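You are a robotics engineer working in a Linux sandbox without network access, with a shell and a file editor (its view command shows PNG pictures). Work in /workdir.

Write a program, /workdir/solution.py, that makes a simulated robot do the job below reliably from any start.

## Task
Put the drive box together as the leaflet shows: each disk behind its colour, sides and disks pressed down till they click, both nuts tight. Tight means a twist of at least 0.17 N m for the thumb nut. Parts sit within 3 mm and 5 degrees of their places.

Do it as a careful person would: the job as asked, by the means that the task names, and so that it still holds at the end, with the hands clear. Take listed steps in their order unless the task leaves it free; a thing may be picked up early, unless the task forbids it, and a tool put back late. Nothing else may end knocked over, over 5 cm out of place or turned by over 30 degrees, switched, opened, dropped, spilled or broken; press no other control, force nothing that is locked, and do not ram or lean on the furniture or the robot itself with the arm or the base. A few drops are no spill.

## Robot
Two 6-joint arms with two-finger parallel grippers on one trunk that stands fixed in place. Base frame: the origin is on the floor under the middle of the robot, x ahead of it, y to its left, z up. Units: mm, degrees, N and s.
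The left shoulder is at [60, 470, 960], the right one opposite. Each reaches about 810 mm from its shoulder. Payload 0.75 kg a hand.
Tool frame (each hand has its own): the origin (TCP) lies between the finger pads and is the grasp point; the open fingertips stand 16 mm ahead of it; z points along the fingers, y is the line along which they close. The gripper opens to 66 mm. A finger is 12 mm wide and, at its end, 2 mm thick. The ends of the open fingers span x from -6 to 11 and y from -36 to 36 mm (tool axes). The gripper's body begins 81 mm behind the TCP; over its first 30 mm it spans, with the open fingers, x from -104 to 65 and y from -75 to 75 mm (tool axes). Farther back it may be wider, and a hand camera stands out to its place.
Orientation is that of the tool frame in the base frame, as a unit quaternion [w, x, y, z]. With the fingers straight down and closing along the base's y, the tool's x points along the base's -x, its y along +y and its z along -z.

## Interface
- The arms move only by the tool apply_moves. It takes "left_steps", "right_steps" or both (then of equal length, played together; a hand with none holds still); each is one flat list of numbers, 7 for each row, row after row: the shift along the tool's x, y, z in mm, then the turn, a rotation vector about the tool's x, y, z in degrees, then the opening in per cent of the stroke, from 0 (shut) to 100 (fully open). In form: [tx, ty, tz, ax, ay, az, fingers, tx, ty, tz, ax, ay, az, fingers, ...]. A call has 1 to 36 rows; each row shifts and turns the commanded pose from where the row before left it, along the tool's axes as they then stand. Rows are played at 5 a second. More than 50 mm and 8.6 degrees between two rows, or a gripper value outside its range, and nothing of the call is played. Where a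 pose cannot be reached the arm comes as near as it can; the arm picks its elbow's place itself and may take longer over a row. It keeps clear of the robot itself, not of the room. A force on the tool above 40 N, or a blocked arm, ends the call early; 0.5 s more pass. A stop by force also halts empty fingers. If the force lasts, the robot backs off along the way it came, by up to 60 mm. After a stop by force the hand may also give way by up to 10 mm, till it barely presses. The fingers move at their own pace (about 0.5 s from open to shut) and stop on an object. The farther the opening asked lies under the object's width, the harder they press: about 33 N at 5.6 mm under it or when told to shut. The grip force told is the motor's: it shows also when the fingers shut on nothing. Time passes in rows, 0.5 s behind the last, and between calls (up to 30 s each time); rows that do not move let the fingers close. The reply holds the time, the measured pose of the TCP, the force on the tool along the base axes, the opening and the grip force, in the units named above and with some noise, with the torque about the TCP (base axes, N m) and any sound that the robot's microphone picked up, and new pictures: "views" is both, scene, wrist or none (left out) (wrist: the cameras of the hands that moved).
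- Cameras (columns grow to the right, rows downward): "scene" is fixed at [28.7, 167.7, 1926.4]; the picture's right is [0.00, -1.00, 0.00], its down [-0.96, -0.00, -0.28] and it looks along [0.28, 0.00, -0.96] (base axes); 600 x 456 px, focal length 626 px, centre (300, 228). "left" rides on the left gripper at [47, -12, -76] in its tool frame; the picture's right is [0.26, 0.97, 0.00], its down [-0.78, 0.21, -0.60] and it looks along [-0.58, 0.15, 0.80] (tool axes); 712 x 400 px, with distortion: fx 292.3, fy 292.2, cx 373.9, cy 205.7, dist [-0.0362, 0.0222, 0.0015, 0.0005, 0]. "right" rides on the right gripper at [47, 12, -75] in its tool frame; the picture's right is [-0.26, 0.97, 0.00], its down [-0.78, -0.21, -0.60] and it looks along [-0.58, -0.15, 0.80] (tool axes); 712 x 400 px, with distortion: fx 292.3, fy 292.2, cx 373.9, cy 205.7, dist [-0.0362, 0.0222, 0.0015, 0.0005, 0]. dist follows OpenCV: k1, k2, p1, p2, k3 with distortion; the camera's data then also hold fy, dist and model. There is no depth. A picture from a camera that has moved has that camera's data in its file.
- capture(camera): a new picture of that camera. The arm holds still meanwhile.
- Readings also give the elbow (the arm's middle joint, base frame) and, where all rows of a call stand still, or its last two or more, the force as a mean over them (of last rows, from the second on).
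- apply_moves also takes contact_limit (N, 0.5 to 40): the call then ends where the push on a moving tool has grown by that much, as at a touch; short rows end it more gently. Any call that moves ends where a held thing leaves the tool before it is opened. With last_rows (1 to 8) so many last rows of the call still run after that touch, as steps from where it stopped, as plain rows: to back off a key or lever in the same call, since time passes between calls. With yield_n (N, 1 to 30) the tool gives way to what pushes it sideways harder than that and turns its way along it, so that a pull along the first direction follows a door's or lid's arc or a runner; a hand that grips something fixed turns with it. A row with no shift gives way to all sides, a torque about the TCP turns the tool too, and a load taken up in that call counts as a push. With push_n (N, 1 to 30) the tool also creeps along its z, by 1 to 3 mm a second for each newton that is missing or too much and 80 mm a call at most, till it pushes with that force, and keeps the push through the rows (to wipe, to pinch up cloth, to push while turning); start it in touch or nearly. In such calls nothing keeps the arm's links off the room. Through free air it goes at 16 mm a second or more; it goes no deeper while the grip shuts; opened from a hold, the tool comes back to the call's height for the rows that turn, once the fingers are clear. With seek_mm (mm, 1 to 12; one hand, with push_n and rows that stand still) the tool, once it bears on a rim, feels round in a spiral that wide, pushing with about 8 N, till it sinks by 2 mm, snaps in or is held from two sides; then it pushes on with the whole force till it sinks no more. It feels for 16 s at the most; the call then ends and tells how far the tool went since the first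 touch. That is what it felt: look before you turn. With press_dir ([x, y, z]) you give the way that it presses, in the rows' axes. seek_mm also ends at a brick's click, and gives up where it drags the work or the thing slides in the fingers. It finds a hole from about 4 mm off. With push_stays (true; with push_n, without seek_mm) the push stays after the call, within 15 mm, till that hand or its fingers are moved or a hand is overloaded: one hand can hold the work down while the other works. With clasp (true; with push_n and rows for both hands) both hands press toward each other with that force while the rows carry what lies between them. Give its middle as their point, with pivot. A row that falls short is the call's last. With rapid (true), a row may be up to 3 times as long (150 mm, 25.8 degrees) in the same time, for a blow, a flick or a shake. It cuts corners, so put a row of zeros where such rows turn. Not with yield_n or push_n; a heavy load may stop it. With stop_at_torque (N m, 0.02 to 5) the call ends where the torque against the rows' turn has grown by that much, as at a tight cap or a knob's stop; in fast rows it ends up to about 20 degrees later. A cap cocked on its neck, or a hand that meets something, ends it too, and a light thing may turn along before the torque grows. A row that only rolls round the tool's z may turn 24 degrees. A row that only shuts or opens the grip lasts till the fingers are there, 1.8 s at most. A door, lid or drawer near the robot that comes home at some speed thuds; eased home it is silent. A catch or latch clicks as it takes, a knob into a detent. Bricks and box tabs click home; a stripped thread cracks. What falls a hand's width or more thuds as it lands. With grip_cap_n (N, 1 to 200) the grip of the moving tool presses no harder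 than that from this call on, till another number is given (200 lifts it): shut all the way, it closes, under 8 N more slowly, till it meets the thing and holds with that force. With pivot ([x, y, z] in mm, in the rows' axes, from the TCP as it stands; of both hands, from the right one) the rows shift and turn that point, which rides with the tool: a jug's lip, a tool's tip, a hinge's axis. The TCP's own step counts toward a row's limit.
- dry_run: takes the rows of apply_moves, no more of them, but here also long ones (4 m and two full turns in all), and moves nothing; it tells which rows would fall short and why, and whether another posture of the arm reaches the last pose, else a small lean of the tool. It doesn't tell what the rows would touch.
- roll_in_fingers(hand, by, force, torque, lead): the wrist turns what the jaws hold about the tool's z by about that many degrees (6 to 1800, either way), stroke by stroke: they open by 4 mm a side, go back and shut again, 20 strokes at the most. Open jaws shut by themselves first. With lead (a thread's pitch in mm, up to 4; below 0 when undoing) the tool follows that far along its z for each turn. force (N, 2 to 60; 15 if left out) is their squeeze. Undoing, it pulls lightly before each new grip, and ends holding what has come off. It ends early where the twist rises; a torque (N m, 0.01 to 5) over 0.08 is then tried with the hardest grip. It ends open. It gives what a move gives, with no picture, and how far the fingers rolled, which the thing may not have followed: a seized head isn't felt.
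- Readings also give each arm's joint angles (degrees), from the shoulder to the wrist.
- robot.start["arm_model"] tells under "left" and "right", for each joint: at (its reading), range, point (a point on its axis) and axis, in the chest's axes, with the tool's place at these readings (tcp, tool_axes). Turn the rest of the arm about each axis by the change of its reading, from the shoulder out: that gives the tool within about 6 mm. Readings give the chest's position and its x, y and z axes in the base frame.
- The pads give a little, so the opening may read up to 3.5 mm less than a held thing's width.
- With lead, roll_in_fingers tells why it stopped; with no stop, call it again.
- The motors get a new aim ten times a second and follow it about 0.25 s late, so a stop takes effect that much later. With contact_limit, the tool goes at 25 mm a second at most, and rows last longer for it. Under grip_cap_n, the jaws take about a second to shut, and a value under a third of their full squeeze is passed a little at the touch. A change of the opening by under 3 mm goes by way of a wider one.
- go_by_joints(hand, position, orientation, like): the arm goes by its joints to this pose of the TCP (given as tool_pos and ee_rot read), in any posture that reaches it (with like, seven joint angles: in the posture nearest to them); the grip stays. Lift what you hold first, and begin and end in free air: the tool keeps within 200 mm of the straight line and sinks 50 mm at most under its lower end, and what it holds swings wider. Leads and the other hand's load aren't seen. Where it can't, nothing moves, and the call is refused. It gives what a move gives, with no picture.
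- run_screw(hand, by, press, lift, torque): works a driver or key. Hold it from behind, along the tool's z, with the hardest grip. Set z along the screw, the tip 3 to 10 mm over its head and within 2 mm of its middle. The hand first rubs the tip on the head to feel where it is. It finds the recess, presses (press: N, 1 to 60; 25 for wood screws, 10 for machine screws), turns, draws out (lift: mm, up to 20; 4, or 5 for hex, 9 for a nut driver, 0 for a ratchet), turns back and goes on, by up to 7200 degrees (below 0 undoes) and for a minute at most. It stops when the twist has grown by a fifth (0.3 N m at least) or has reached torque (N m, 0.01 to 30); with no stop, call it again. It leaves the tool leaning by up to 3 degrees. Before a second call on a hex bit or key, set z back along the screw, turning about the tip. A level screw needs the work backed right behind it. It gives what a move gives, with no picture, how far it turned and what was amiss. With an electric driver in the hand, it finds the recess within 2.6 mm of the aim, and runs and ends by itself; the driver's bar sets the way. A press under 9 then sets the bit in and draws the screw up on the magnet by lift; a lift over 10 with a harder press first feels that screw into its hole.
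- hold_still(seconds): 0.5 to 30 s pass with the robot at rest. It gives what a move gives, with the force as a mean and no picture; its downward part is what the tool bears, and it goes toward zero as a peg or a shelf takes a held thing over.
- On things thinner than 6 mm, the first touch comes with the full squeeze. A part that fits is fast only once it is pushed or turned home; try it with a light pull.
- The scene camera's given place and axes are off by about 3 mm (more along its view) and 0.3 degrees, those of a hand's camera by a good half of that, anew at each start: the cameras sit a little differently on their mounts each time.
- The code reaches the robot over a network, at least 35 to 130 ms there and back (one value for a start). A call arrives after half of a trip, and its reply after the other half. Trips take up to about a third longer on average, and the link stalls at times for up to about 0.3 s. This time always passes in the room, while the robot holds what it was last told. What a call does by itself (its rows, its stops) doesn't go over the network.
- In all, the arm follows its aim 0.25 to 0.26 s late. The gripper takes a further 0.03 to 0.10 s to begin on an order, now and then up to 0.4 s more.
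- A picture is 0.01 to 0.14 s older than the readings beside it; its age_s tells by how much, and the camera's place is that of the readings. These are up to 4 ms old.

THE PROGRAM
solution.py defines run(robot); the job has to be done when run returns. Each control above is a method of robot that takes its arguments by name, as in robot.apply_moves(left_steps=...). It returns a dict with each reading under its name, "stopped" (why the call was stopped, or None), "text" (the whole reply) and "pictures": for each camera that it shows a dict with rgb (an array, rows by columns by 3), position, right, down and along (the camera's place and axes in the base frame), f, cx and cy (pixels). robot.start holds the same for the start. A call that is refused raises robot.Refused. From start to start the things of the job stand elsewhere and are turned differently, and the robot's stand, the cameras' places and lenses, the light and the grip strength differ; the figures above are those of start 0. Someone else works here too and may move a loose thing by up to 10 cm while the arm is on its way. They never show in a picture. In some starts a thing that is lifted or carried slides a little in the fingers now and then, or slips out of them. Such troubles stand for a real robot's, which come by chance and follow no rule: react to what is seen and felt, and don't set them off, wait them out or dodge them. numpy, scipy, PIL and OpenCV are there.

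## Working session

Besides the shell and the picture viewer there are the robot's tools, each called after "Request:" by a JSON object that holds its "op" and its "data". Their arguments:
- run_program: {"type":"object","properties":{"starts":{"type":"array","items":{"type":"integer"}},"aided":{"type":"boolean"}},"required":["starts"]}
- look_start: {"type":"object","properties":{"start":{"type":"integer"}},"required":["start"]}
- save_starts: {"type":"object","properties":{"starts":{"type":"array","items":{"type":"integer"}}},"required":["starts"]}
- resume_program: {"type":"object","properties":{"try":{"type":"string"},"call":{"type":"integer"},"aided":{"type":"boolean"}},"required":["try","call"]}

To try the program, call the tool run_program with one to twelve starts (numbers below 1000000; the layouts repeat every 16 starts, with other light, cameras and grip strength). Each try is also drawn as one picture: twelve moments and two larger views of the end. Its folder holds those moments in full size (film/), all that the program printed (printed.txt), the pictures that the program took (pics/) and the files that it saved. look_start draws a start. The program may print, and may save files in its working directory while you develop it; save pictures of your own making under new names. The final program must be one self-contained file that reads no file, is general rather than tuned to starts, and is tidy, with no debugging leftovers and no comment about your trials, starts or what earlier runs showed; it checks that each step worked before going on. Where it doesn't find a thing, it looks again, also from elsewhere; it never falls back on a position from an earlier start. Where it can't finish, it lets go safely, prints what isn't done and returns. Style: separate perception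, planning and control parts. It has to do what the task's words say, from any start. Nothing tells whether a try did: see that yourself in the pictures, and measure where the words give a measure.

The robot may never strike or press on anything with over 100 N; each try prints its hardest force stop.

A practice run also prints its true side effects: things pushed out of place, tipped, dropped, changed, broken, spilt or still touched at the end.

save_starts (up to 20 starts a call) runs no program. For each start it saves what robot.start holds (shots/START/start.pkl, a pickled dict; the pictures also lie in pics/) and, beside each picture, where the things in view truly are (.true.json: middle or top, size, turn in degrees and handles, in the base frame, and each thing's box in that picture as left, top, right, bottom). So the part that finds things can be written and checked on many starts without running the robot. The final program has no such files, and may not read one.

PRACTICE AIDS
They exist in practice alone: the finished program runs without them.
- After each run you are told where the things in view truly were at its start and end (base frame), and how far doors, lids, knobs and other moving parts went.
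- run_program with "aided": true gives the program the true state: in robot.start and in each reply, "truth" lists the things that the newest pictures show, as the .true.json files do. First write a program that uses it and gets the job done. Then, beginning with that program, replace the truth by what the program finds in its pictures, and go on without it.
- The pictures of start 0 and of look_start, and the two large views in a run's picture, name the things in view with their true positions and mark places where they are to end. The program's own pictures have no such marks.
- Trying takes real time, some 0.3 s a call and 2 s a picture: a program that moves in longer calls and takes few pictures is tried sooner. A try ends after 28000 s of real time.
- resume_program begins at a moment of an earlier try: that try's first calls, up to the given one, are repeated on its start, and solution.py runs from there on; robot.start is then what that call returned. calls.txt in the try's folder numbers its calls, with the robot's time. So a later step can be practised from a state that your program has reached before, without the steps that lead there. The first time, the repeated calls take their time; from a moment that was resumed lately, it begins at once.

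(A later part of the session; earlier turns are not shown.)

```bash
cd /workdir && ls && wc -l src/*.py && cat src/a_geometry.py src/b_kit.py
```

```text
__pycache__
dev
pics
runs
shots
solution.py
src
start0
t1.py
t10.py
t2.py
t3.py
t4.py
t5.py
t6.py
t7.py
t8.py
t9.py
  144 src/a_geometry.py
  261 src/b_kit.py
  246 src/c_vision.py
  344 src/d_world.py
  335 src/e_plan.py
  173 src/f_arm.py
  443 src/g_skills.py
   60 src/h_job.py
 2006 total
import itertools

import cv2
import numpy as np
from scipy.spatial import ConvexHull
from scipy.spatial.transform import Rotation


# =====================================================================================================
# Geometry: poses are 4 x 4 matrices, lengths are in mm and angles in degrees
# =====================================================================================================

def rot(x=0.0, y=0.0, z=0.0):
    """Rotation matrix of a rotation vector."""
    return cv2.Rodrigues(np.radians([float(x), float(y), float(z)]))[0]


def rotvec(matrix):
    return np.degrees(Rotation.from_matrix(matrix[:3, :3]).as_rotvec())


def pose(place=(0, 0, 0), axes=None):
    out = np.eye(4)
    out[:3, 3] = place
    if axes is not None:
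        out[:3, :3] = axes
    return out


def shift(x=0.0, y=0.0, z=0.0):
    return pose((x, y, z))


def turn(x=0.0, y=0.0, z=0.0):
    return pose(axes=rot(x, y, z))


def inv(frame):
    return pose(-frame[:3, :3].T @ frame[:3, 3], frame[:3, :3].T)


def apply(frame, points):
    return np.asarray(points, float) @ frame[:3, :3].T + frame[:3, 3]


def from_step(step):
    """Pose of a step: three shifts and a rotation vector."""
    return pose(step[:3], rot(*step[3:6]))


def to_step(frame):
    return np.r_[frame[:3, 3], rotvec(frame)]


def between(start, end, share):
    return start @ from_step(share * to_step(inv(start) @ end))


def gap(start, end):
    """Distance and angle between two poses."""
    step = to_step(inv(start) @ end)
    return np.linalg.norm(step[:3]), np.linalg.norm(step[3:])


def step_map(frame):
    """Matrix that turns a small step of `frame` (in its own axes) into the same step of its parent."""
    axes, (x, y, z) = frame[:3, :3], frame[:3, 3]
    lever = np.radians([[0, -z, y], [z, 0, -x], [-y, x, 0]])
    return np.block([[axes, lever @ axes], [np.zeros((3, 3)), axes]])


def spread(mm, degrees):
    """Covariance of a pose from its standard deviations."""
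    return np.diag(np.r_[np.broadcast_to(mm, 3), np.broadcast_to(degrees, 3)].astype(float) ** 2)


def heading(frame):
    return np.degrees(np.arctan2(frame[1, 0], frame[0, 0]))


def wrap(angle, period=360.0):
    return (angle + period / 2) % period - period / 2


class Solid:
    """A convex solid with its face planes and the edges that a camera can see."""

    def __init__(self, corners, paint, traced=True):
        self.corners = np.asarray(corners, float)
        self.paint = paint
        hull = ConvexHull(self.corners)
        _, first = np.unique(hull.equations.round(4) + 0.0, axis=0, return_index=True)
        self.planes = hull.equations[first]
        self.edges = []
        on_face = np.abs(self.corners @ self.planes[:, :3].T + self.planes[:, 3]) < 1e-4
        for a, b in itertools.combinations(range(len(self.corners)) if traced else (), 2):
            faces = np.flatnonzero(on_face[a] & on_face[b])
            if len(faces) >= 2:
                self.edges.append((self.corners[a], self.corners[b], *self.planes[faces[[0, -1]], :3]))


def block(xs, ys, zs, paint, traced=True):
    """A box; a single number stands for a half width about zero."""
    spans = [(-span, span) if np.isscalar(span) else span for span in (xs, ys, zs)]
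    return Solid(list(itertools.product(*spans)), paint, traced)


def prism(outline, half_y, paint):
    return Solid([(x, y, z) for y in (-half_y, half_y) for x, z in outline], paint)


def around(middle, half):
    return middle - half, middle + half


def drum(x, y, radius, zs, paint, sides=12, traced=True):
    angles = np.arange(sides) * 2 * np.pi / sides
    return Solid([(x + radius * np.cos(a), y + radius * np.sin(a), z) for z in zs for a in angles], paint, traced)


class Shape:
    """A rigid thing made of solids, with points strewn along its edges."""
    PITCH = 1.5

    def __init__(self, solids):
        self.solids = solids
        self.corners = np.vstack([solid.corners for solid in solids])
        edges = np.array([edge for solid in solids for edge in solid.edges]).reshape(-1, 4, 3)
        runs = edges[:, 1] - edges[:, 0]
        lengths = np.linalg.norm(runs, axis=1)
        counts = np.ceil(lengths / self.PITCH).astype(int)
        self.edge = edge = np.repeat(np.arange(len(edges)), counts)
        share = (np.arange(len(edge)) - (np.cumsum(counts) - counts)[edge] + 0.5) / counts[edge]
        self.points = edges[edge, 0] + runs[edge] * share[:, None]
        self.runs = runs[edge] / counts[edge, None]
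        self.faces = edges[edge, 2:]
        self.rounded = np.einsum('ij,ij->i', self.faces[:, 0], self.faces[:, 1]) > 0.8
        self.sparse = np.vstack([self.corners, self.points[np.unique(self.points // 6, axis=0, return_index=True)[1]]])
        self.low, self.high = self.corners.min(0), self.corners.max(0)

    def distance(self, points):
        """How near the nearest of these points comes to the shape, up to 60 mm; below zero inside it."""
        points = points[((points > self.low - 60) & (points < self.high + 60)).all(1)]
        return min((points @ solid.planes[:, :3].T + solid.planes[:, 3]).max(1).min(initial=60) for solid in self.solids)


# =====================================================================================================
# The kit. The board frame has its origin on the job board, under the middle of the box's base
# =====================================================================================================

PAINT = {  # colours of faces that look up, and of the others
    'table': ((200, 200, 190), (200, 200, 190)), 'board': ((70, 110, 155), (90, 70, 50)),
    'base': ((90, 92, 98), (30, 40, 52)), 'black': ((22, 22, 24), (12, 12, 13)),
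    'steel': ((200, 200, 200), (80, 100, 115)), 'holder': ((170, 170, 165), (100, 102, 102)),
    'circuit': ((55, 105, 65), (25, 55, 35)), 'cream': ((225, 220, 185), (110, 110, 85)),
    'grey': ((130, 135, 145), (72, 78, 88)), 'white': ((220, 220, 215), (130, 130, 125)),
    'aluminium': ((170, 175, 178), (120, 130, 138)), 'red': ((200, 70, 70), (130, 30, 30)),
    'yellow': ((240, 210, 60), (170, 140, 20)), 'green': ((70, 165, 85), (30, 105, 45)),
    'blue': ((65, 110, 210), (25, 60, 135)), 'purple': ((140, 100, 190), (60, 35, 100)),
    'teal': ((70, 180, 175), (20, 110, 110)), 'fan': ((55, 55, 58), (22, 22, 23)),
    'mesh': ((45, 45, 45), (40, 40, 42)), 'lid': ((80, 82, 88), (35, 37, 40)),
    'handle': ((35, 35, 37), (18, 18, 19)), 'nut': ((190, 190, 188), np.full(3, np.nan)),
    'finger': ((20, 20, 20), (20, 20, 20)), 'shiny': (np.full(3, np.nan), np.full(3, np.nan))}

TABLE_Z = -12.0
USUAL_BOARD_HEIGHT = 752.0
BOARD_XS, BOARD_HALF_Y = (-173.8, 143.8), 339.0
BASE_TOP, RAIL_TOP, RAIL_X = 14.0, 22.0, 37.1
POST_Y, POST_TOP = 100.0, 124.5
PANEL_HEIGHT, DISK_HEIGHT, CARD_HEIGHT, LID_THICKNESS = 110.0, 106.0, 100.0, 3.0
LID_TOP = POST_TOP + LID_THICKNESS
NUT_RADIUS, NUT_COLLAR, NUT_HEIGHT = 12.0, 5.0, 16.0
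CARD_RACK = 16
THREAD_PITCH = 0.8
DISK_COLOURS = ('red', 'yellow', 'green', 'blue')
BAYS = (54.0, 28.0, 2.0, -24.0)
DISK_RACKS = (-160.0, -202.0, -244.0, -286.0)
SWATCH_Z = 92.0
RIBS = ((90, 81.5), (74.5, 59.3), (48.7, 33.3), (22.7, 7.3), (-3.3, -18.7), (-29.3, -46.5), (-49.5, -68), (-84, -90))


def trough(x, y, outer, inner, zs, paint):
    """Four walls round a slot; `outer` and `inner` are half widths along x and y."""
    if outer[0] > outer[1]:
        return [wall for s in (-1, 1) for wall in (
            block(around(x, outer[0]), (y + s * inner[1], y + s * outer[1]), zs, paint),
            block((x + s * inner[0], x + s * outer[0]), around(y, inner[1]), zs, paint))]
    return [wall for s in (-1, 1) for wall in (
        block((x + s * inner[0], x + s * outer[0]), around(y, outer[1]), zs, paint),
        block(around(x, inner[0]), (y + s * inner[1], y + s * outer[1]), zs, paint))]


GROUND = [block(1000, 1500, (-40, TABLE_Z), 'table', traced=False),
          block(BOARD_XS, BOARD_HALF_Y, (TABLE_Z, 0), 'board')]


def ground_height(place):
    x, y, _ = place[:3, 3]
    return 0 if BOARD_XS[0] < x < BOARD_XS[1] and abs(y) < BOARD_HALF_Y else TABLE_Z


def board_shape():
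    racks = [(80, y, 7.85, 21.75) for y in DISK_RACKS]
    racks += [(-40, y, half, CARD_RACK) for y, half in ((-166, 4.1), (-226, 6.1), (-286, 10.6))]
    solids = [wall for x, y, half, height in racks
              for wall in trough(x, y, (38.1, half), (35.6, half - 2.5), (0, height), 'holder')]
    solids += [block(around(-5, 93.6), ys, (0, 31.9), 'holder') for ys in ((146.3, 160), (195.4, 208.9))]
    solids += [block(around(-120, 22), around(y, 5), (0, 8), 'holder') for y in (-30, 30)]
    solids += [drum(x, y, 2, (0, height), 'steel', 4, traced=False)
               for x, y, height in ((-140, -45, 12), (-100, 45, 12), (-130, -175, 7), (-130, -245, 7))]
    return Shape(GROUND + solids)


def base_shape():
    solids = [block(51.15, 111.4, (0, BASE_TOP), 'base')]
    for s in (-1, 1):
        solids += trough(s * RAIL_X, 0, (4.9, 93.4), (1.8, 91.4), (BASE_TOP, 21.8), 'black')
        solids += [drum(0, s * POST_Y, 4, (BASE_TOP, POST_TOP), 'steel'),
                   drum(0, s * POST_Y, 2.4, (POST_TOP, 136.5), 'steel')]
    return Shape(solids)


def backplane_shape():
    solids = [block(28, 58, (0, 2), 'circuit'), block((-7, 19), (-55, -45), (2, 7.8), 'cream')]
    for y in BAYS:
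        solids += trough(-4, y - 8, (22.9, 4), (21.3, 2.2), (2, 8.3), 'black')
    return Shape(solids)


def panel_shape(inward, paint, swatches=()):
    section = ((-1.5, 0), (1.5, 0), (1.5, 106.5), (-0.1, PANEL_HEIGHT - 0.2), (-1.5, PANEL_HEIGHT - 0.2))
    solids = [prism([(inward * x, z) for x, z in section], 90, paint)]
    for left, right in RIBS:
        profile = ((left, 10), (right, 10), (left, 106.5), (right, 106.5), (left - 1.66, 110), (right + 1.66, 110))
        solids.append(Solid([(inward * x, y, z) for x in (1.4, 5.65) for y, z in profile], paint))
    solids += [block((-1.6, 0), around(y, 8), around(SWATCH_Z, 8), colour) for y, colour in zip(BAYS, swatches)]
    return Shape(solids)


def disk_shape(colour):
    return Shape([block(35, 4.8, (6, 92.1), 'aluminium'), block(35, 4.85, (92.1, DISK_HEIGHT), colour)])


def controller_shape():
    plugs = [block((s * 7.7, s * 24), (-9.1, -1), (87.3, CARD_HEIGHT), 'shiny') for s in (-1, 1)]
    return Shape([block(35, 1, (0, CARD_HEIGHT), 'purple'), *plugs])


def filter_shape():
    return Shape([block(34.85, 3.1, (0, CARD_HEIGHT), 'teal'), block(28, 3.15, (7.5, 92.3), 'mesh')])


def fan_shape():
    return Shape([block(34.85, 7.5, (0, CARD_HEIGHT), 'fan')])


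def lid_shape():
    holes = [drum(0, y, 3, (1, LID_THICKNESS + 0.05), 'shiny') for y in (-POST_Y, POST_Y)]
    return Shape([block(41.8, 110, (0, LID_THICKNESS), 'lid'), block(7.5, 39, (LID_THICKNESS, 20.4), 'handle'), *holes])


def nut_shape():
    return Shape([drum(0, 0, NUT_RADIUS, (NUT_COLLAR, NUT_HEIGHT), 'nut', sides=24),
                  drum(0, 0, 4.7, (0, NUT_COLLAR), 'shiny'), drum(0, 0, 2.8, (6, NUT_HEIGHT + 0.05), 'black', sides=16)])


class Part:
    """A thing of the job. `rack` is its pose at the start (None if it lies about loose), `seat` its pose in the
    box, and `rim` the height over its seat at which it first meets the box."""

    def __init__(self, kind, name, shape, rack, seat=None, rim=0):
        self.kind, self.name, self.shape, self.rack, self.seat, self.rim = kind, name, shape, rack, seat, rim
        self.latches = kind in ('panel', 'disk')
        self.pose, self.doubt, self.hand = rack, spread(0.5, 0.5), None
        self.landmark = rack is not None

    def put(self, place, doubt, hand=None):
        """The pose is in the board frame or, while a hand holds the part, in that tool's frame."""
        self.pose, self.doubt, self.hand, self.landmark = place, doubt, hand, False

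    @property
    def in_box(self):
        loose = self.pose is None or self.seat is None or self.hand
        return not loose and gap(self.pose, self.seat)[0] < 25

    @property
    def top(self):
        """The point at which it can be pressed down."""
        middle = (self.shape.low[0] + self.shape.high[0]) / 2
        return np.array({'panel': (middle, 15, PANEL_HEIGHT), 'backplane': (0, 7, 2)}.get(
            self.kind, (0, 0, self.shape.high[2])))


def kit_list():
    """The parts in the leaflet's order. The disks get their colours and seats once these have been seen."""
    across = turn(z=90)
    return [
        Part('backplane', 'backplane', backplane_shape(), shift(-120, 0, 8.3), shift(0, 8, BASE_TOP), 5),
        Part('panel', 'rear panel', panel_shape(-1, 'grey'), shift(-5, 155.05) @ across, shift(RAIL_X, 0, BASE_TOP), 8),
        Part('panel', 'front panel', panel_shape(1, 'white', ['shiny'] * 4), shift(-5, 199.95) @ across,
             shift(-RAIL_X, 0, BASE_TOP), 8),
        *[Part('disk', 'disk', disk_shape('shiny'), shift(80, rack), disk_seat(bay), 101)
          for rack, bay in zip(DISK_RACKS, BAYS)],
        Part('card', 'controller', controller_shape(), shift(-40, -165.7) @ turn(x=3), shift(0, -48, RAIL_TOP), 102),
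        Part('card', 'filter', filter_shape(), shift(-40, -226), shift(0, 78, RAIL_TOP), 102),
        Part('card', 'fan', fan_shape(), shift(-40, -286), shift(0, -76, RAIL_TOP), 102),
        Part('lid', 'lid', lid_shape(), None, shift(0, 0, POST_TOP), 13),
        *[Part('nut', name, nut_shape(), None, shift(0, y, LID_TOP), 10)
          for name, y in (('left nut', POST_Y), ('right nut', -POST_Y))]]


def disk_seat(bay):
    return shift(0, bay, BASE_TOP + 2.8)


# =====================================================================================================
# The robot: kinematics of an arm and the shape of a hand
# =====================================================================================================

SIDES = ('left', 'right')
OTHER = {'left': 'right', 'right': 'left'}
SHOULDER = {'left': np.array([60, 470, 960.0]), 'right': np.array([60, -470, 960.0])}
JOINT_SIGNS = {'left': np.array([-1, 1, 1, -1, 1, -1]), 'right': np.ones(6)}
CAMERA_MOUNT = {'left': from_step([47.4, -12.2, -76.45, -31.2, -23.97, 72.41]),
                'right': from_step([47.4, 12.2, -76.45, -25.7, -33.33, 100.8])}
UPPER_ARM, FOREARM, HAND_LENGTH = np.array([59.55, 0, 300]), 300.0, 199.7
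FLANGE = rot(y=90)
STROKE = 66.0


def aimed(place, yaw=0.0, pitch=0.0, roll=0.0):
    """Tool pose with the fingers down, then swung ahead by `pitch` and turned left by `yaw`."""
    return pose(place, rot(z=yaw) @ rot(y=180 - pitch) @ rot(z=roll))


def arm_chain(joints):
    """A point on each joint's axis, the axes, and the tool's pose, all as seen from the shoulder."""
    upper = rot(z=joints[0]) @ rot(y=joints[1])
    fore = upper @ rot(y=joints[2] - 90) @ rot(x=joints[3])
    hand = fore @ rot(y=joints[4]) @ rot(x=joints[5]) @ FLANGE
    elbow = upper @ UPPER_ARM
    wrist = elbow + FOREARM * fore[:, 0]
    points = np.array([np.zeros(3), np.zeros(3), elbow, wrist, wrist, wrist])
    axes = np.array([(0, 0, 1), upper[:, 1], upper[:, 1], fore[:, 0], fore[:, 1], hand[:, 2]])
    return points, axes, pose(wrist + HAND_LENGTH * hand[:, 2], hand)


def arm_joints(tool):
    """Joint angles for a tool pose that is given from the shoulder. Beyond its reach the arm is straight."""
    wrist = tool[:3, 3] - HAND_LENGTH * tool[:3, 2]
    far, upper = np.linalg.norm(wrist), np.linalg.norm(UPPER_ARM)
    at_shoulder, at_wrist = np.degrees(np.arccos(np.clip(
        [(upper ** 2 + far ** 2 - FOREARM ** 2) / (2 * upper * far),
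         (FOREARM ** 2 + far ** 2 - upper ** 2) / (2 * FOREARM * far)], -1, 1)))
    waist, rise = np.degrees([np.arctan2(wrist[1], wrist[0]), np.arcsin(wrist[2] / far)])
    shoulder = 90 - rise - at_shoulder - np.degrees(np.arctan2(UPPER_ARM[0], UPPER_ARM[2]))
    elbow = 90 - rise + at_wrist - shoulder
    rest = (rot(z=waist) @ rot(y=shoulder + elbow - 90)).T @ tool[:3, :3] @ FLANGE.T
    hand = np.arctan2(rest[1, 0], -rest[2, 0]), np.arccos(np.clip(rest[0, 0], -1, 1)), np.arctan2(*rest[0, 1:])
    return np.r_[waist, shoulder, elbow, np.degrees(hand)]


def arm_levers(joints, point=(0, 0, 0)):
    """Shift (mm) and turn (degrees) of a point in the tool's frame for a degree of each joint, along the base axes."""
    points, axes, tool = arm_chain(joints)
    return np.vstack([np.radians(np.cross(axes, apply(tool, point) - points)).T, axes.T])


def gravity_torques(joints):
    points, axes, tool = arm_chain(joints)
    centres = np.array([0.65 * points[2], points[2] + 180 * axes[3], apply(tool, (-12, 0, 90 - HAND_LENGTH))])
    weights = np.outer([0.8, 0.7, 0.8], (0, 0, -9.81e-3))
    first_link = (0, 0, 1, 2, 2, 2)
    return np.array([np.cross(centres[k:] - point, weights[k:]).sum(0) @ axis
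                     for point, axis, k in zip(points, axes, first_link)])


def finger_shape(outward):
    """A finger, with the inner face of its tip at y = 0."""
    tip = [(x, y, 16) for x in (-1.5, 8.3) for y in (-0.16, 2.0)]
    waist = [(15.7, 17.5, -20), (15.0, 3.3, -20), (-14.2, 3.35, -20), (-9.0, 17.5, -20)]
    root = [(28.5, 5.5, -48), (28.5, 28, -48), (20.5, 5.5, -62), (20.5, 35, -62), (-28, 6, -56), (-28, 30, -56),
            (-24, 6, -76), (-24, 38, -76)]
    mirror = np.array([1, outward, 1])
    return Shape([Solid(np.array(tip + waist) * mirror, 'finger'),
                  Solid(np.array(waist + root) * mirror, 'finger', traced=False)])


FINGERS = {outward: finger_shape(outward) for outward in (-1, 1)}
HAND = Shape([block((-27, 23), 75, (-103, -77), 'finger'), block((-33, 30), 32, (-222, -100), 'finger'),
              prism(((22, -85), (22, -92), (53, -95), (66, -83), (54, -70), (44, -70)), 26, 'finger'),
              prism(((-30, -114), (-30, -134), (-73, -138), (-113, -119), (-103, -96)), 23, 'finger')])
FOREARM_SHAPE = Shape([block((0, FOREARM), 32, 28, 'finger')])


def fingers_at(width):
    """Both fingers as (shape, pose in the tool's frame)."""
    return [(shape, shift(y=outward * width / 2)) for outward, shape in FINGERS.items()]


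def arm_bodies(joints, width):
    """Forearm, hand and fingers as (shape, pose from the shoulder)."""
    points, axes, tool = arm_chain(joints)
    forearm = pose(points[2], np.c_[axes[3], axes[4], np.cross(axes[3], axes[4])])
    return [(FOREARM_SHAPE, forearm), (HAND, tool)] + [(shape, tool @ place) for shape, place in fingers_at(width)]
```

```bash
cd /workdir && cat src/c_vision.py
```

```text
# =====================================================================================================
# Perception, part 1: fitting the outlines of known shapes to a picture
# =====================================================================================================

TONE_MIX = np.array([[0.30, 0.45, 0.25], [0.7, -0.7, 0.0], [0.35, 0.35, -0.7]], np.float32)
TONE_FLOOR = 25
GAMMA = 1.6


def tones(rgb):
    """Brightness and two colour contrasts on a log scale, so that differences hardly depend on the light."""
    return np.log(np.asarray(rgb, np.float32) + TONE_FLOOR) @ TONE_MIX.T


class View:
    """A picture without distortion, and the pose that its camera is read to have."""
    _maps = {}

    def __init__(self, picture):
        self.read = pose(picture['position'], Rotation.from_matrix(
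            np.c_[picture['right'], picture['down'], picture['along']]).as_matrix())
        self.f = float(picture['f'])
        self.centre = np.array([picture['cx'], picture['cy']], float) - 0.5
        self.rgb = np.ascontiguousarray(picture['rgb'], np.uint8)
        self.size = np.array(self.rgb.shape[1::-1])
        usable = np.full(self.rgb.shape[:2], 255, np.uint8)
        if picture.get('dist') is not None:
            maps = self._undistortion(float(picture.get('fy', self.f)), tuple(picture['dist']))
            self.rgb = cv2.remap(self.rgb, *maps, cv2.INTER_CUBIC, borderMode=cv2.BORDER_REPLICATE)
            usable = cv2.remap(usable, *maps, cv2.INTER_NEAREST)
        self.usable = cv2.erode(usable, np.ones((7, 7), np.uint8), borderValue=0)
        self.smooth = cv2.GaussianBlur(self.rgb.astype(np.float32), (0, 0), 0.5)

    def _undistortion(self, fy, dist):
        key = (self.f, fy, dist, *self.centre, *self.size)
        if key not in self._maps:
            cx, cy = self.centre
            real, ideal = (np.array([[self.f, 0, cx], [0, f, cy], [0, 0, 1]]) for f in (fy, self.f))
            self._maps[key] = cv2.initUndistortRectifyMap(real, np.array(dist), None, ideal,
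                                                          tuple(map(int, self.size)), cv2.CV_32FC1)
        return self._maps[key]

    def pixels(self, points):
        """Where points, given in the camera's frame, lie in the picture."""
        return self.f * points[..., :2] / np.maximum(points[..., 2:], 1.0) + self.centre

    def rays(self, pixels):
        flat = (np.asarray(pixels, float) - self.centre) / self.f
        return np.concatenate([flat, np.ones_like(flat[..., :1])], axis=-1)

    def shows(self, pixels):
        at = np.clip(np.rint(pixels), 0, self.size - 1).astype(int)
        return self.usable[at[..., 1], at[..., 0]] > 0

    def blank(self, bodies):
        """Rules out the pixels that these bodies, given as (shape, pose in the camera), cover."""
        for shape, frame in bodies:
            for solid in shape.solids:
                rim = cv2.convexHull(np.rint(self.pixels(apply(frame, solid.corners))).astype(np.int32))
                cv2.fillConvexPoly(self.usable, rim, 0)
                cv2.polylines(self.usable, [rim], True, 0, 7)

    def colours(self, pixels):
        return cv2.remap(self.smooth, pixels.astype(np.float32), None, cv2.INTER_CUBIC,
                         borderMode=cv2.BORDER_REPLICATE).clip(0)


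def cast(view, bodies, pixels):
    """Depth and expected tones of the first solid behind each pixel. Bodies are (shape, pose in the camera)."""
    rays = view.rays(pixels)
    depth = np.full(len(rays), np.inf)
    colour = np.full((len(rays), 3), np.nan)
    for shape, frame in bodies:
        eye = inv(frame)[:3, 3]
        local = rays @ frame[:3, :3]
        for solid in shape.solids:
            corners = apply(frame, solid.corners)
            if corners[:, 2].max() < 1:
                continue
            near = np.arange(len(rays))
            if corners[:, 2].min() > 1:
                flat = corners[:, :2] / corners[:, 2:]
                (x0, y0), (x1, y1) = flat.min(0), flat.max(0)
                near = near[(rays[:, 0] > x0) & (rays[:, 0] < x1) & (rays[:, 1] > y0) & (rays[:, 1] < y1)]
            if not len(near):
                continue
            slope = local[near] @ solid.planes[:, :3].T + 1e-12
            reach = -(solid.planes[:, :3] @ eye + solid.planes[:, 3] + 0.02) / slope
            entries = np.where(slope < 0, reach, -np.inf)
            entry = entries.max(1)
            hit = (entry < np.where(slope > 0, reach, np.inf).min(1)) & (entry > 0) & (entry < depth[near])
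            depth[near[hit]] = entry[hit]
            upward = solid.planes[entries[hit].argmax(1), 2] > 0.6
            colour[near[hit]] = np.where(upward[:, None], *PAINT[solid.paint])
    return depth, tones(colour)


class Outline:
    """Points on the visible edges of some bodies, in the camera's frame, and the contrast expected there."""

    def __init__(self, view, bodies, hiders=(), spacing=4.0):
        found = [self._facing(view, shape, frame, spacing) for shape, frame in bodies]
        points, normals, index = (np.concatenate(column) for column in zip(*found))
        body = np.repeat(np.arange(len(bodies)), [len(each[0]) for each in found])
        edge = np.concatenate([shape.edge[each[2]] for (shape, _), each in zip(bodies, found)])
        pixels = view.pixels(points)
        depth, colour = cast(view, [*bodies, *hiders], np.vstack([pixels + k * normals for k in (0, -1.3, 1.3)]))
        count = len(points)
        contrast = colour[2 * count:] - colour[count:2 * count]
        with np.errstate(invalid='ignore'):
            drop = depth[2 * count:] - depth[count:2 * count]
        shadowed = (np.abs(drop) > 3.5) & (np.abs(drop) < 25) & (np.abs(contrast[:, 0]) < 0.05)
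        contrast[shadowed, 0] = -0.3 * np.sign(drop[shadowed])
        keep = (depth[:count] > points[:, 2] - 0.8) & ~(np.linalg.norm(contrast, axis=1) < 0.05)
        self.points, self.normals, self.body, self.index = points[keep], normals[keep], body[keep], index[keep]
        self.contrast = np.nan_to_num(contrast[keep])
        _, self.edge, lengths = np.unique((edge * len(bodies) + body)[keep], return_inverse=True, return_counts=True)
        self.weight = 1 / np.sqrt(1 + lengths[self.edge] / 6)

    @staticmethod
    def _facing(view, shape, frame, spacing):
        facing = np.einsum('ikj,ij->ik', shape.faces, inv(frame)[:3, 3] - shape.points) > 0
        points = apply(frame, shape.points)
        pixels = view.pixels(points)
        index = np.flatnonzero(np.where(shape.rounded, facing[:, 0] != facing[:, 1], facing.any(1))
                               & (points[:, 2] > 20) & view.shows(pixels))
        run = view.pixels(points[index] + shape.runs[index] @ frame[:3, :3].T) - pixels[index]
        length = np.linalg.norm(run, axis=1)
        keep = np.diff(np.floor(np.cumsum(length) / spacing), prepend=0) > 0
        normals = run[keep, ::-1] * (1, -1) / length[keep, None]
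        return points[index[keep]], normals, index[keep]

    def strengths(self, view, offsets):
        """How well the picture matches each point's edge at these offsets along its normal."""
        line = view.pixels(self.points)[:, None] + offsets[:, None] * self.normals[:, None]
        along = self.normals[:, None, ::-1] * (1, -1)
        profile = sum(view.colours(line + k * along) for k in (-1.4, 0, 1.4)) / 3
        change = np.gradient(profile ** GAMMA, axis=1)
        slope = np.gradient(tones(profile), offsets[1] - offsets[0], axis=1)
        size = np.linalg.norm(slope, axis=2)
        expected = np.linalg.norm(self.contrast, axis=1)
        likeness = np.einsum('ikj,ij->ik', slope, self.contrast) / (size * expected[:, None] + 1e-9)
        trust = np.clip(expected / 0.45, 0, 0.95)[:, None]
        likeness = (1 - trust + trust * np.clip(likeness + 0.15, 0, 1) ** 2) * view.shows(line)
        return np.linalg.norm(change, axis=2), size, likeness

    def matches(self, view, reach):
        """The three best edges on each point's normal: their offsets and their worth, from 0 to 1."""
        offsets = np.arange(-reach - 1, reach + 1.1, 0.5)
        change, size, likeness = self.strengths(view, offsets)
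        left, middle, right = change[:, :-2], change[:, 1:-1], change[:, 2:]
        worth = ((middle > left) & (middle >= right)) * (likeness * size ** 2 / (size ** 2 + 0.05 ** 2))[:, 1:-1]
        place = offsets[1:-1] + 0.25 * (right - left) / np.maximum(2 * middle - left - right, 1e-6)
        best = np.argsort(-worth, axis=1)[:, :3]
        return np.clip(np.take_along_axis(place, best, 1), -50, 50), np.take_along_axis(worth, best, 1)

    def motion(self, view, frame):
        """Pixels (n x 2 x 6) that the points move by for each unit of a step of `frame`."""
        x, y, z = self.points.T
        zero = np.zeros_like(z)
        lens = view.f * np.array([[1 / z, zero, -x / z ** 2], [zero, 1 / z, -y / z ** 2]]).transpose(2, 0, 1)
        by_shift = lens @ frame[:3, :3]
        by_turn = np.radians(np.cross(apply(inv(frame), self.points)[:, None], by_shift))
        return np.concatenate([by_shift, by_turn], axis=2)


class Fit:
    """The pose, in a camera's frame, at which a rigid group of shapes matches the picture best."""
    NOISE = 0.9

    def __init__(self, view, group, frame, covariance, hiders=()):
        """`group` lists (shape, pose in the group); `frame` and `covariance` tell where it is expected."""
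        self.view, self.group, self.hiders = view, group, hiders
        self.expected, self.covariance = frame, covariance
        self.frame, self.information = frame, np.zeros((6, 6))
        self.count, self.score = 0, 0.0
        outline = self._outline(frame)
        if len(outline.points) < 12:
            return
        motion = np.einsum('ij,ijk->ik', outline.normals, outline.motion(view, frame))
        doubt = np.sqrt(np.percentile(np.einsum('ij,jk,ik->i', motion, covariance, motion), 80))
        if doubt > 1.5:
            self.frame = self._search(outline, doubt)
            outline = self._outline(self.frame)
        self._refine(outline, 5, (2.0, 1.5, 1.1, 0.9))
        self._refine(self._outline(self.frame), 3, (0.9, 0.7, 0.6, 0.6))

    def _outline(self, frame):
        return Outline(self.view, [(shape, frame @ place) for shape, place in self.group], self.hiders)

    def _search(self, outline, doubt):
        """Random search from coarse to fine for the step that lays most points on a fitting edge."""
        rng = np.random.default_rng(0)
        root = np.linalg.cholesky(self.covariance + 1e-9 * np.eye(6))
        crowd = rng.normal(size=(2500, 6)) * 1.3
        anchor = np.zeros(6)
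        blur = max(doubt / 3, 1.2)
        for stage in itertools.count():
            if stage % 3 == 0:
                frame = self.expected @ from_step(root @ anchor)
                outline = self._outline(frame) if stage else outline
                if len(outline.points) < 12:
                    return self.expected
                some = slice(None, None, 1 + len(outline.points) // 600)
                reach = int(min(3 * doubt + 4, 90))
                _, size, likeness = outline.strengths(self.view, np.arange(-reach, reach + 1.0))
                worth = (likeness * size ** 2 / (size ** 2 + 0.1 ** 2) * outline.weight[:, None])[some]
                worth = (worth / outline.weight[some].sum()).astype(np.float32)
                motion = np.einsum('ij,ijk->ik', outline.normals, outline.motion(self.view, frame))[some] @ root
            soft = cv2.dilate(worth, np.ones((1, 2 * int(blur / 2) + 1), np.uint8))
            soft = cv2.GaussianBlur(soft, (2 * int(3 * blur) + 1, 1), 0.6 * blur)
            soft[:, [0, -1]] = 0.5 * soft.mean(1, keepdims=True)
            columns = np.clip(np.rint((crowd - anchor) @ motion.T) + reach, 0, 2 * reach).astype(np.int32)
            scores = soft[np.arange(len(soft)), columns].sum(1) - 0.002 * (crowd ** 2).sum(1)
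            best = crowd[np.argsort(-scores)[:40]]
            if blur < 0.9:
                return self.expected @ from_step(root @ best[0])
            if stage % 3 == 2:
                anchor = best[0]
            blur *= 0.75
            scatter = np.linalg.cholesky(np.linalg.inv(motion.T @ motion / len(motion) / blur ** 2 * 2 + 4 * np.eye(6)))
            crowd = np.vstack([best, np.repeat(best, 25, axis=0) + rng.normal(size=(1000, 6)) @ scatter.T])

    def _refine(self, outline, reach, widths):
        self.outline, self.count, self.score = outline, len(outline.points), 0.0
        if self.count < 12:
            return
        places, worth = outline.matches(self.view, reach)
        motion = np.einsum('ij,ijk->ik', outline.normals, outline.motion(self.view, self.frame))
        prior = np.linalg.inv(self.covariance)
        home = to_step(inv(self.frame) @ self.expected)
        step = np.zeros(6)
        for width in np.repeat(widths, 3):
            miss = places - (motion @ step)[:, None]
            belief = worth * np.exp(-0.5 * (miss / width) ** 2)
            belief /= belief.sum(1, keepdims=True) + 0.15
            weight = outline.weight / self.NOISE ** 2
            self.information = motion.T @ (motion * (weight * belief.sum(1))[:, None])
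            pull = motion.T @ (weight * (belief * places).sum(1))
            step = np.linalg.solve(self.information + prior, pull + prior @ home)
        self.frame = self.frame @ from_step(step)
        self.pull = pull - self.information @ step
        self.found = ((np.abs(miss) < 1.0) & (worth > 0.2)).any(1)
        self.score = float(np.average(self.found, weights=outline.weight))
```

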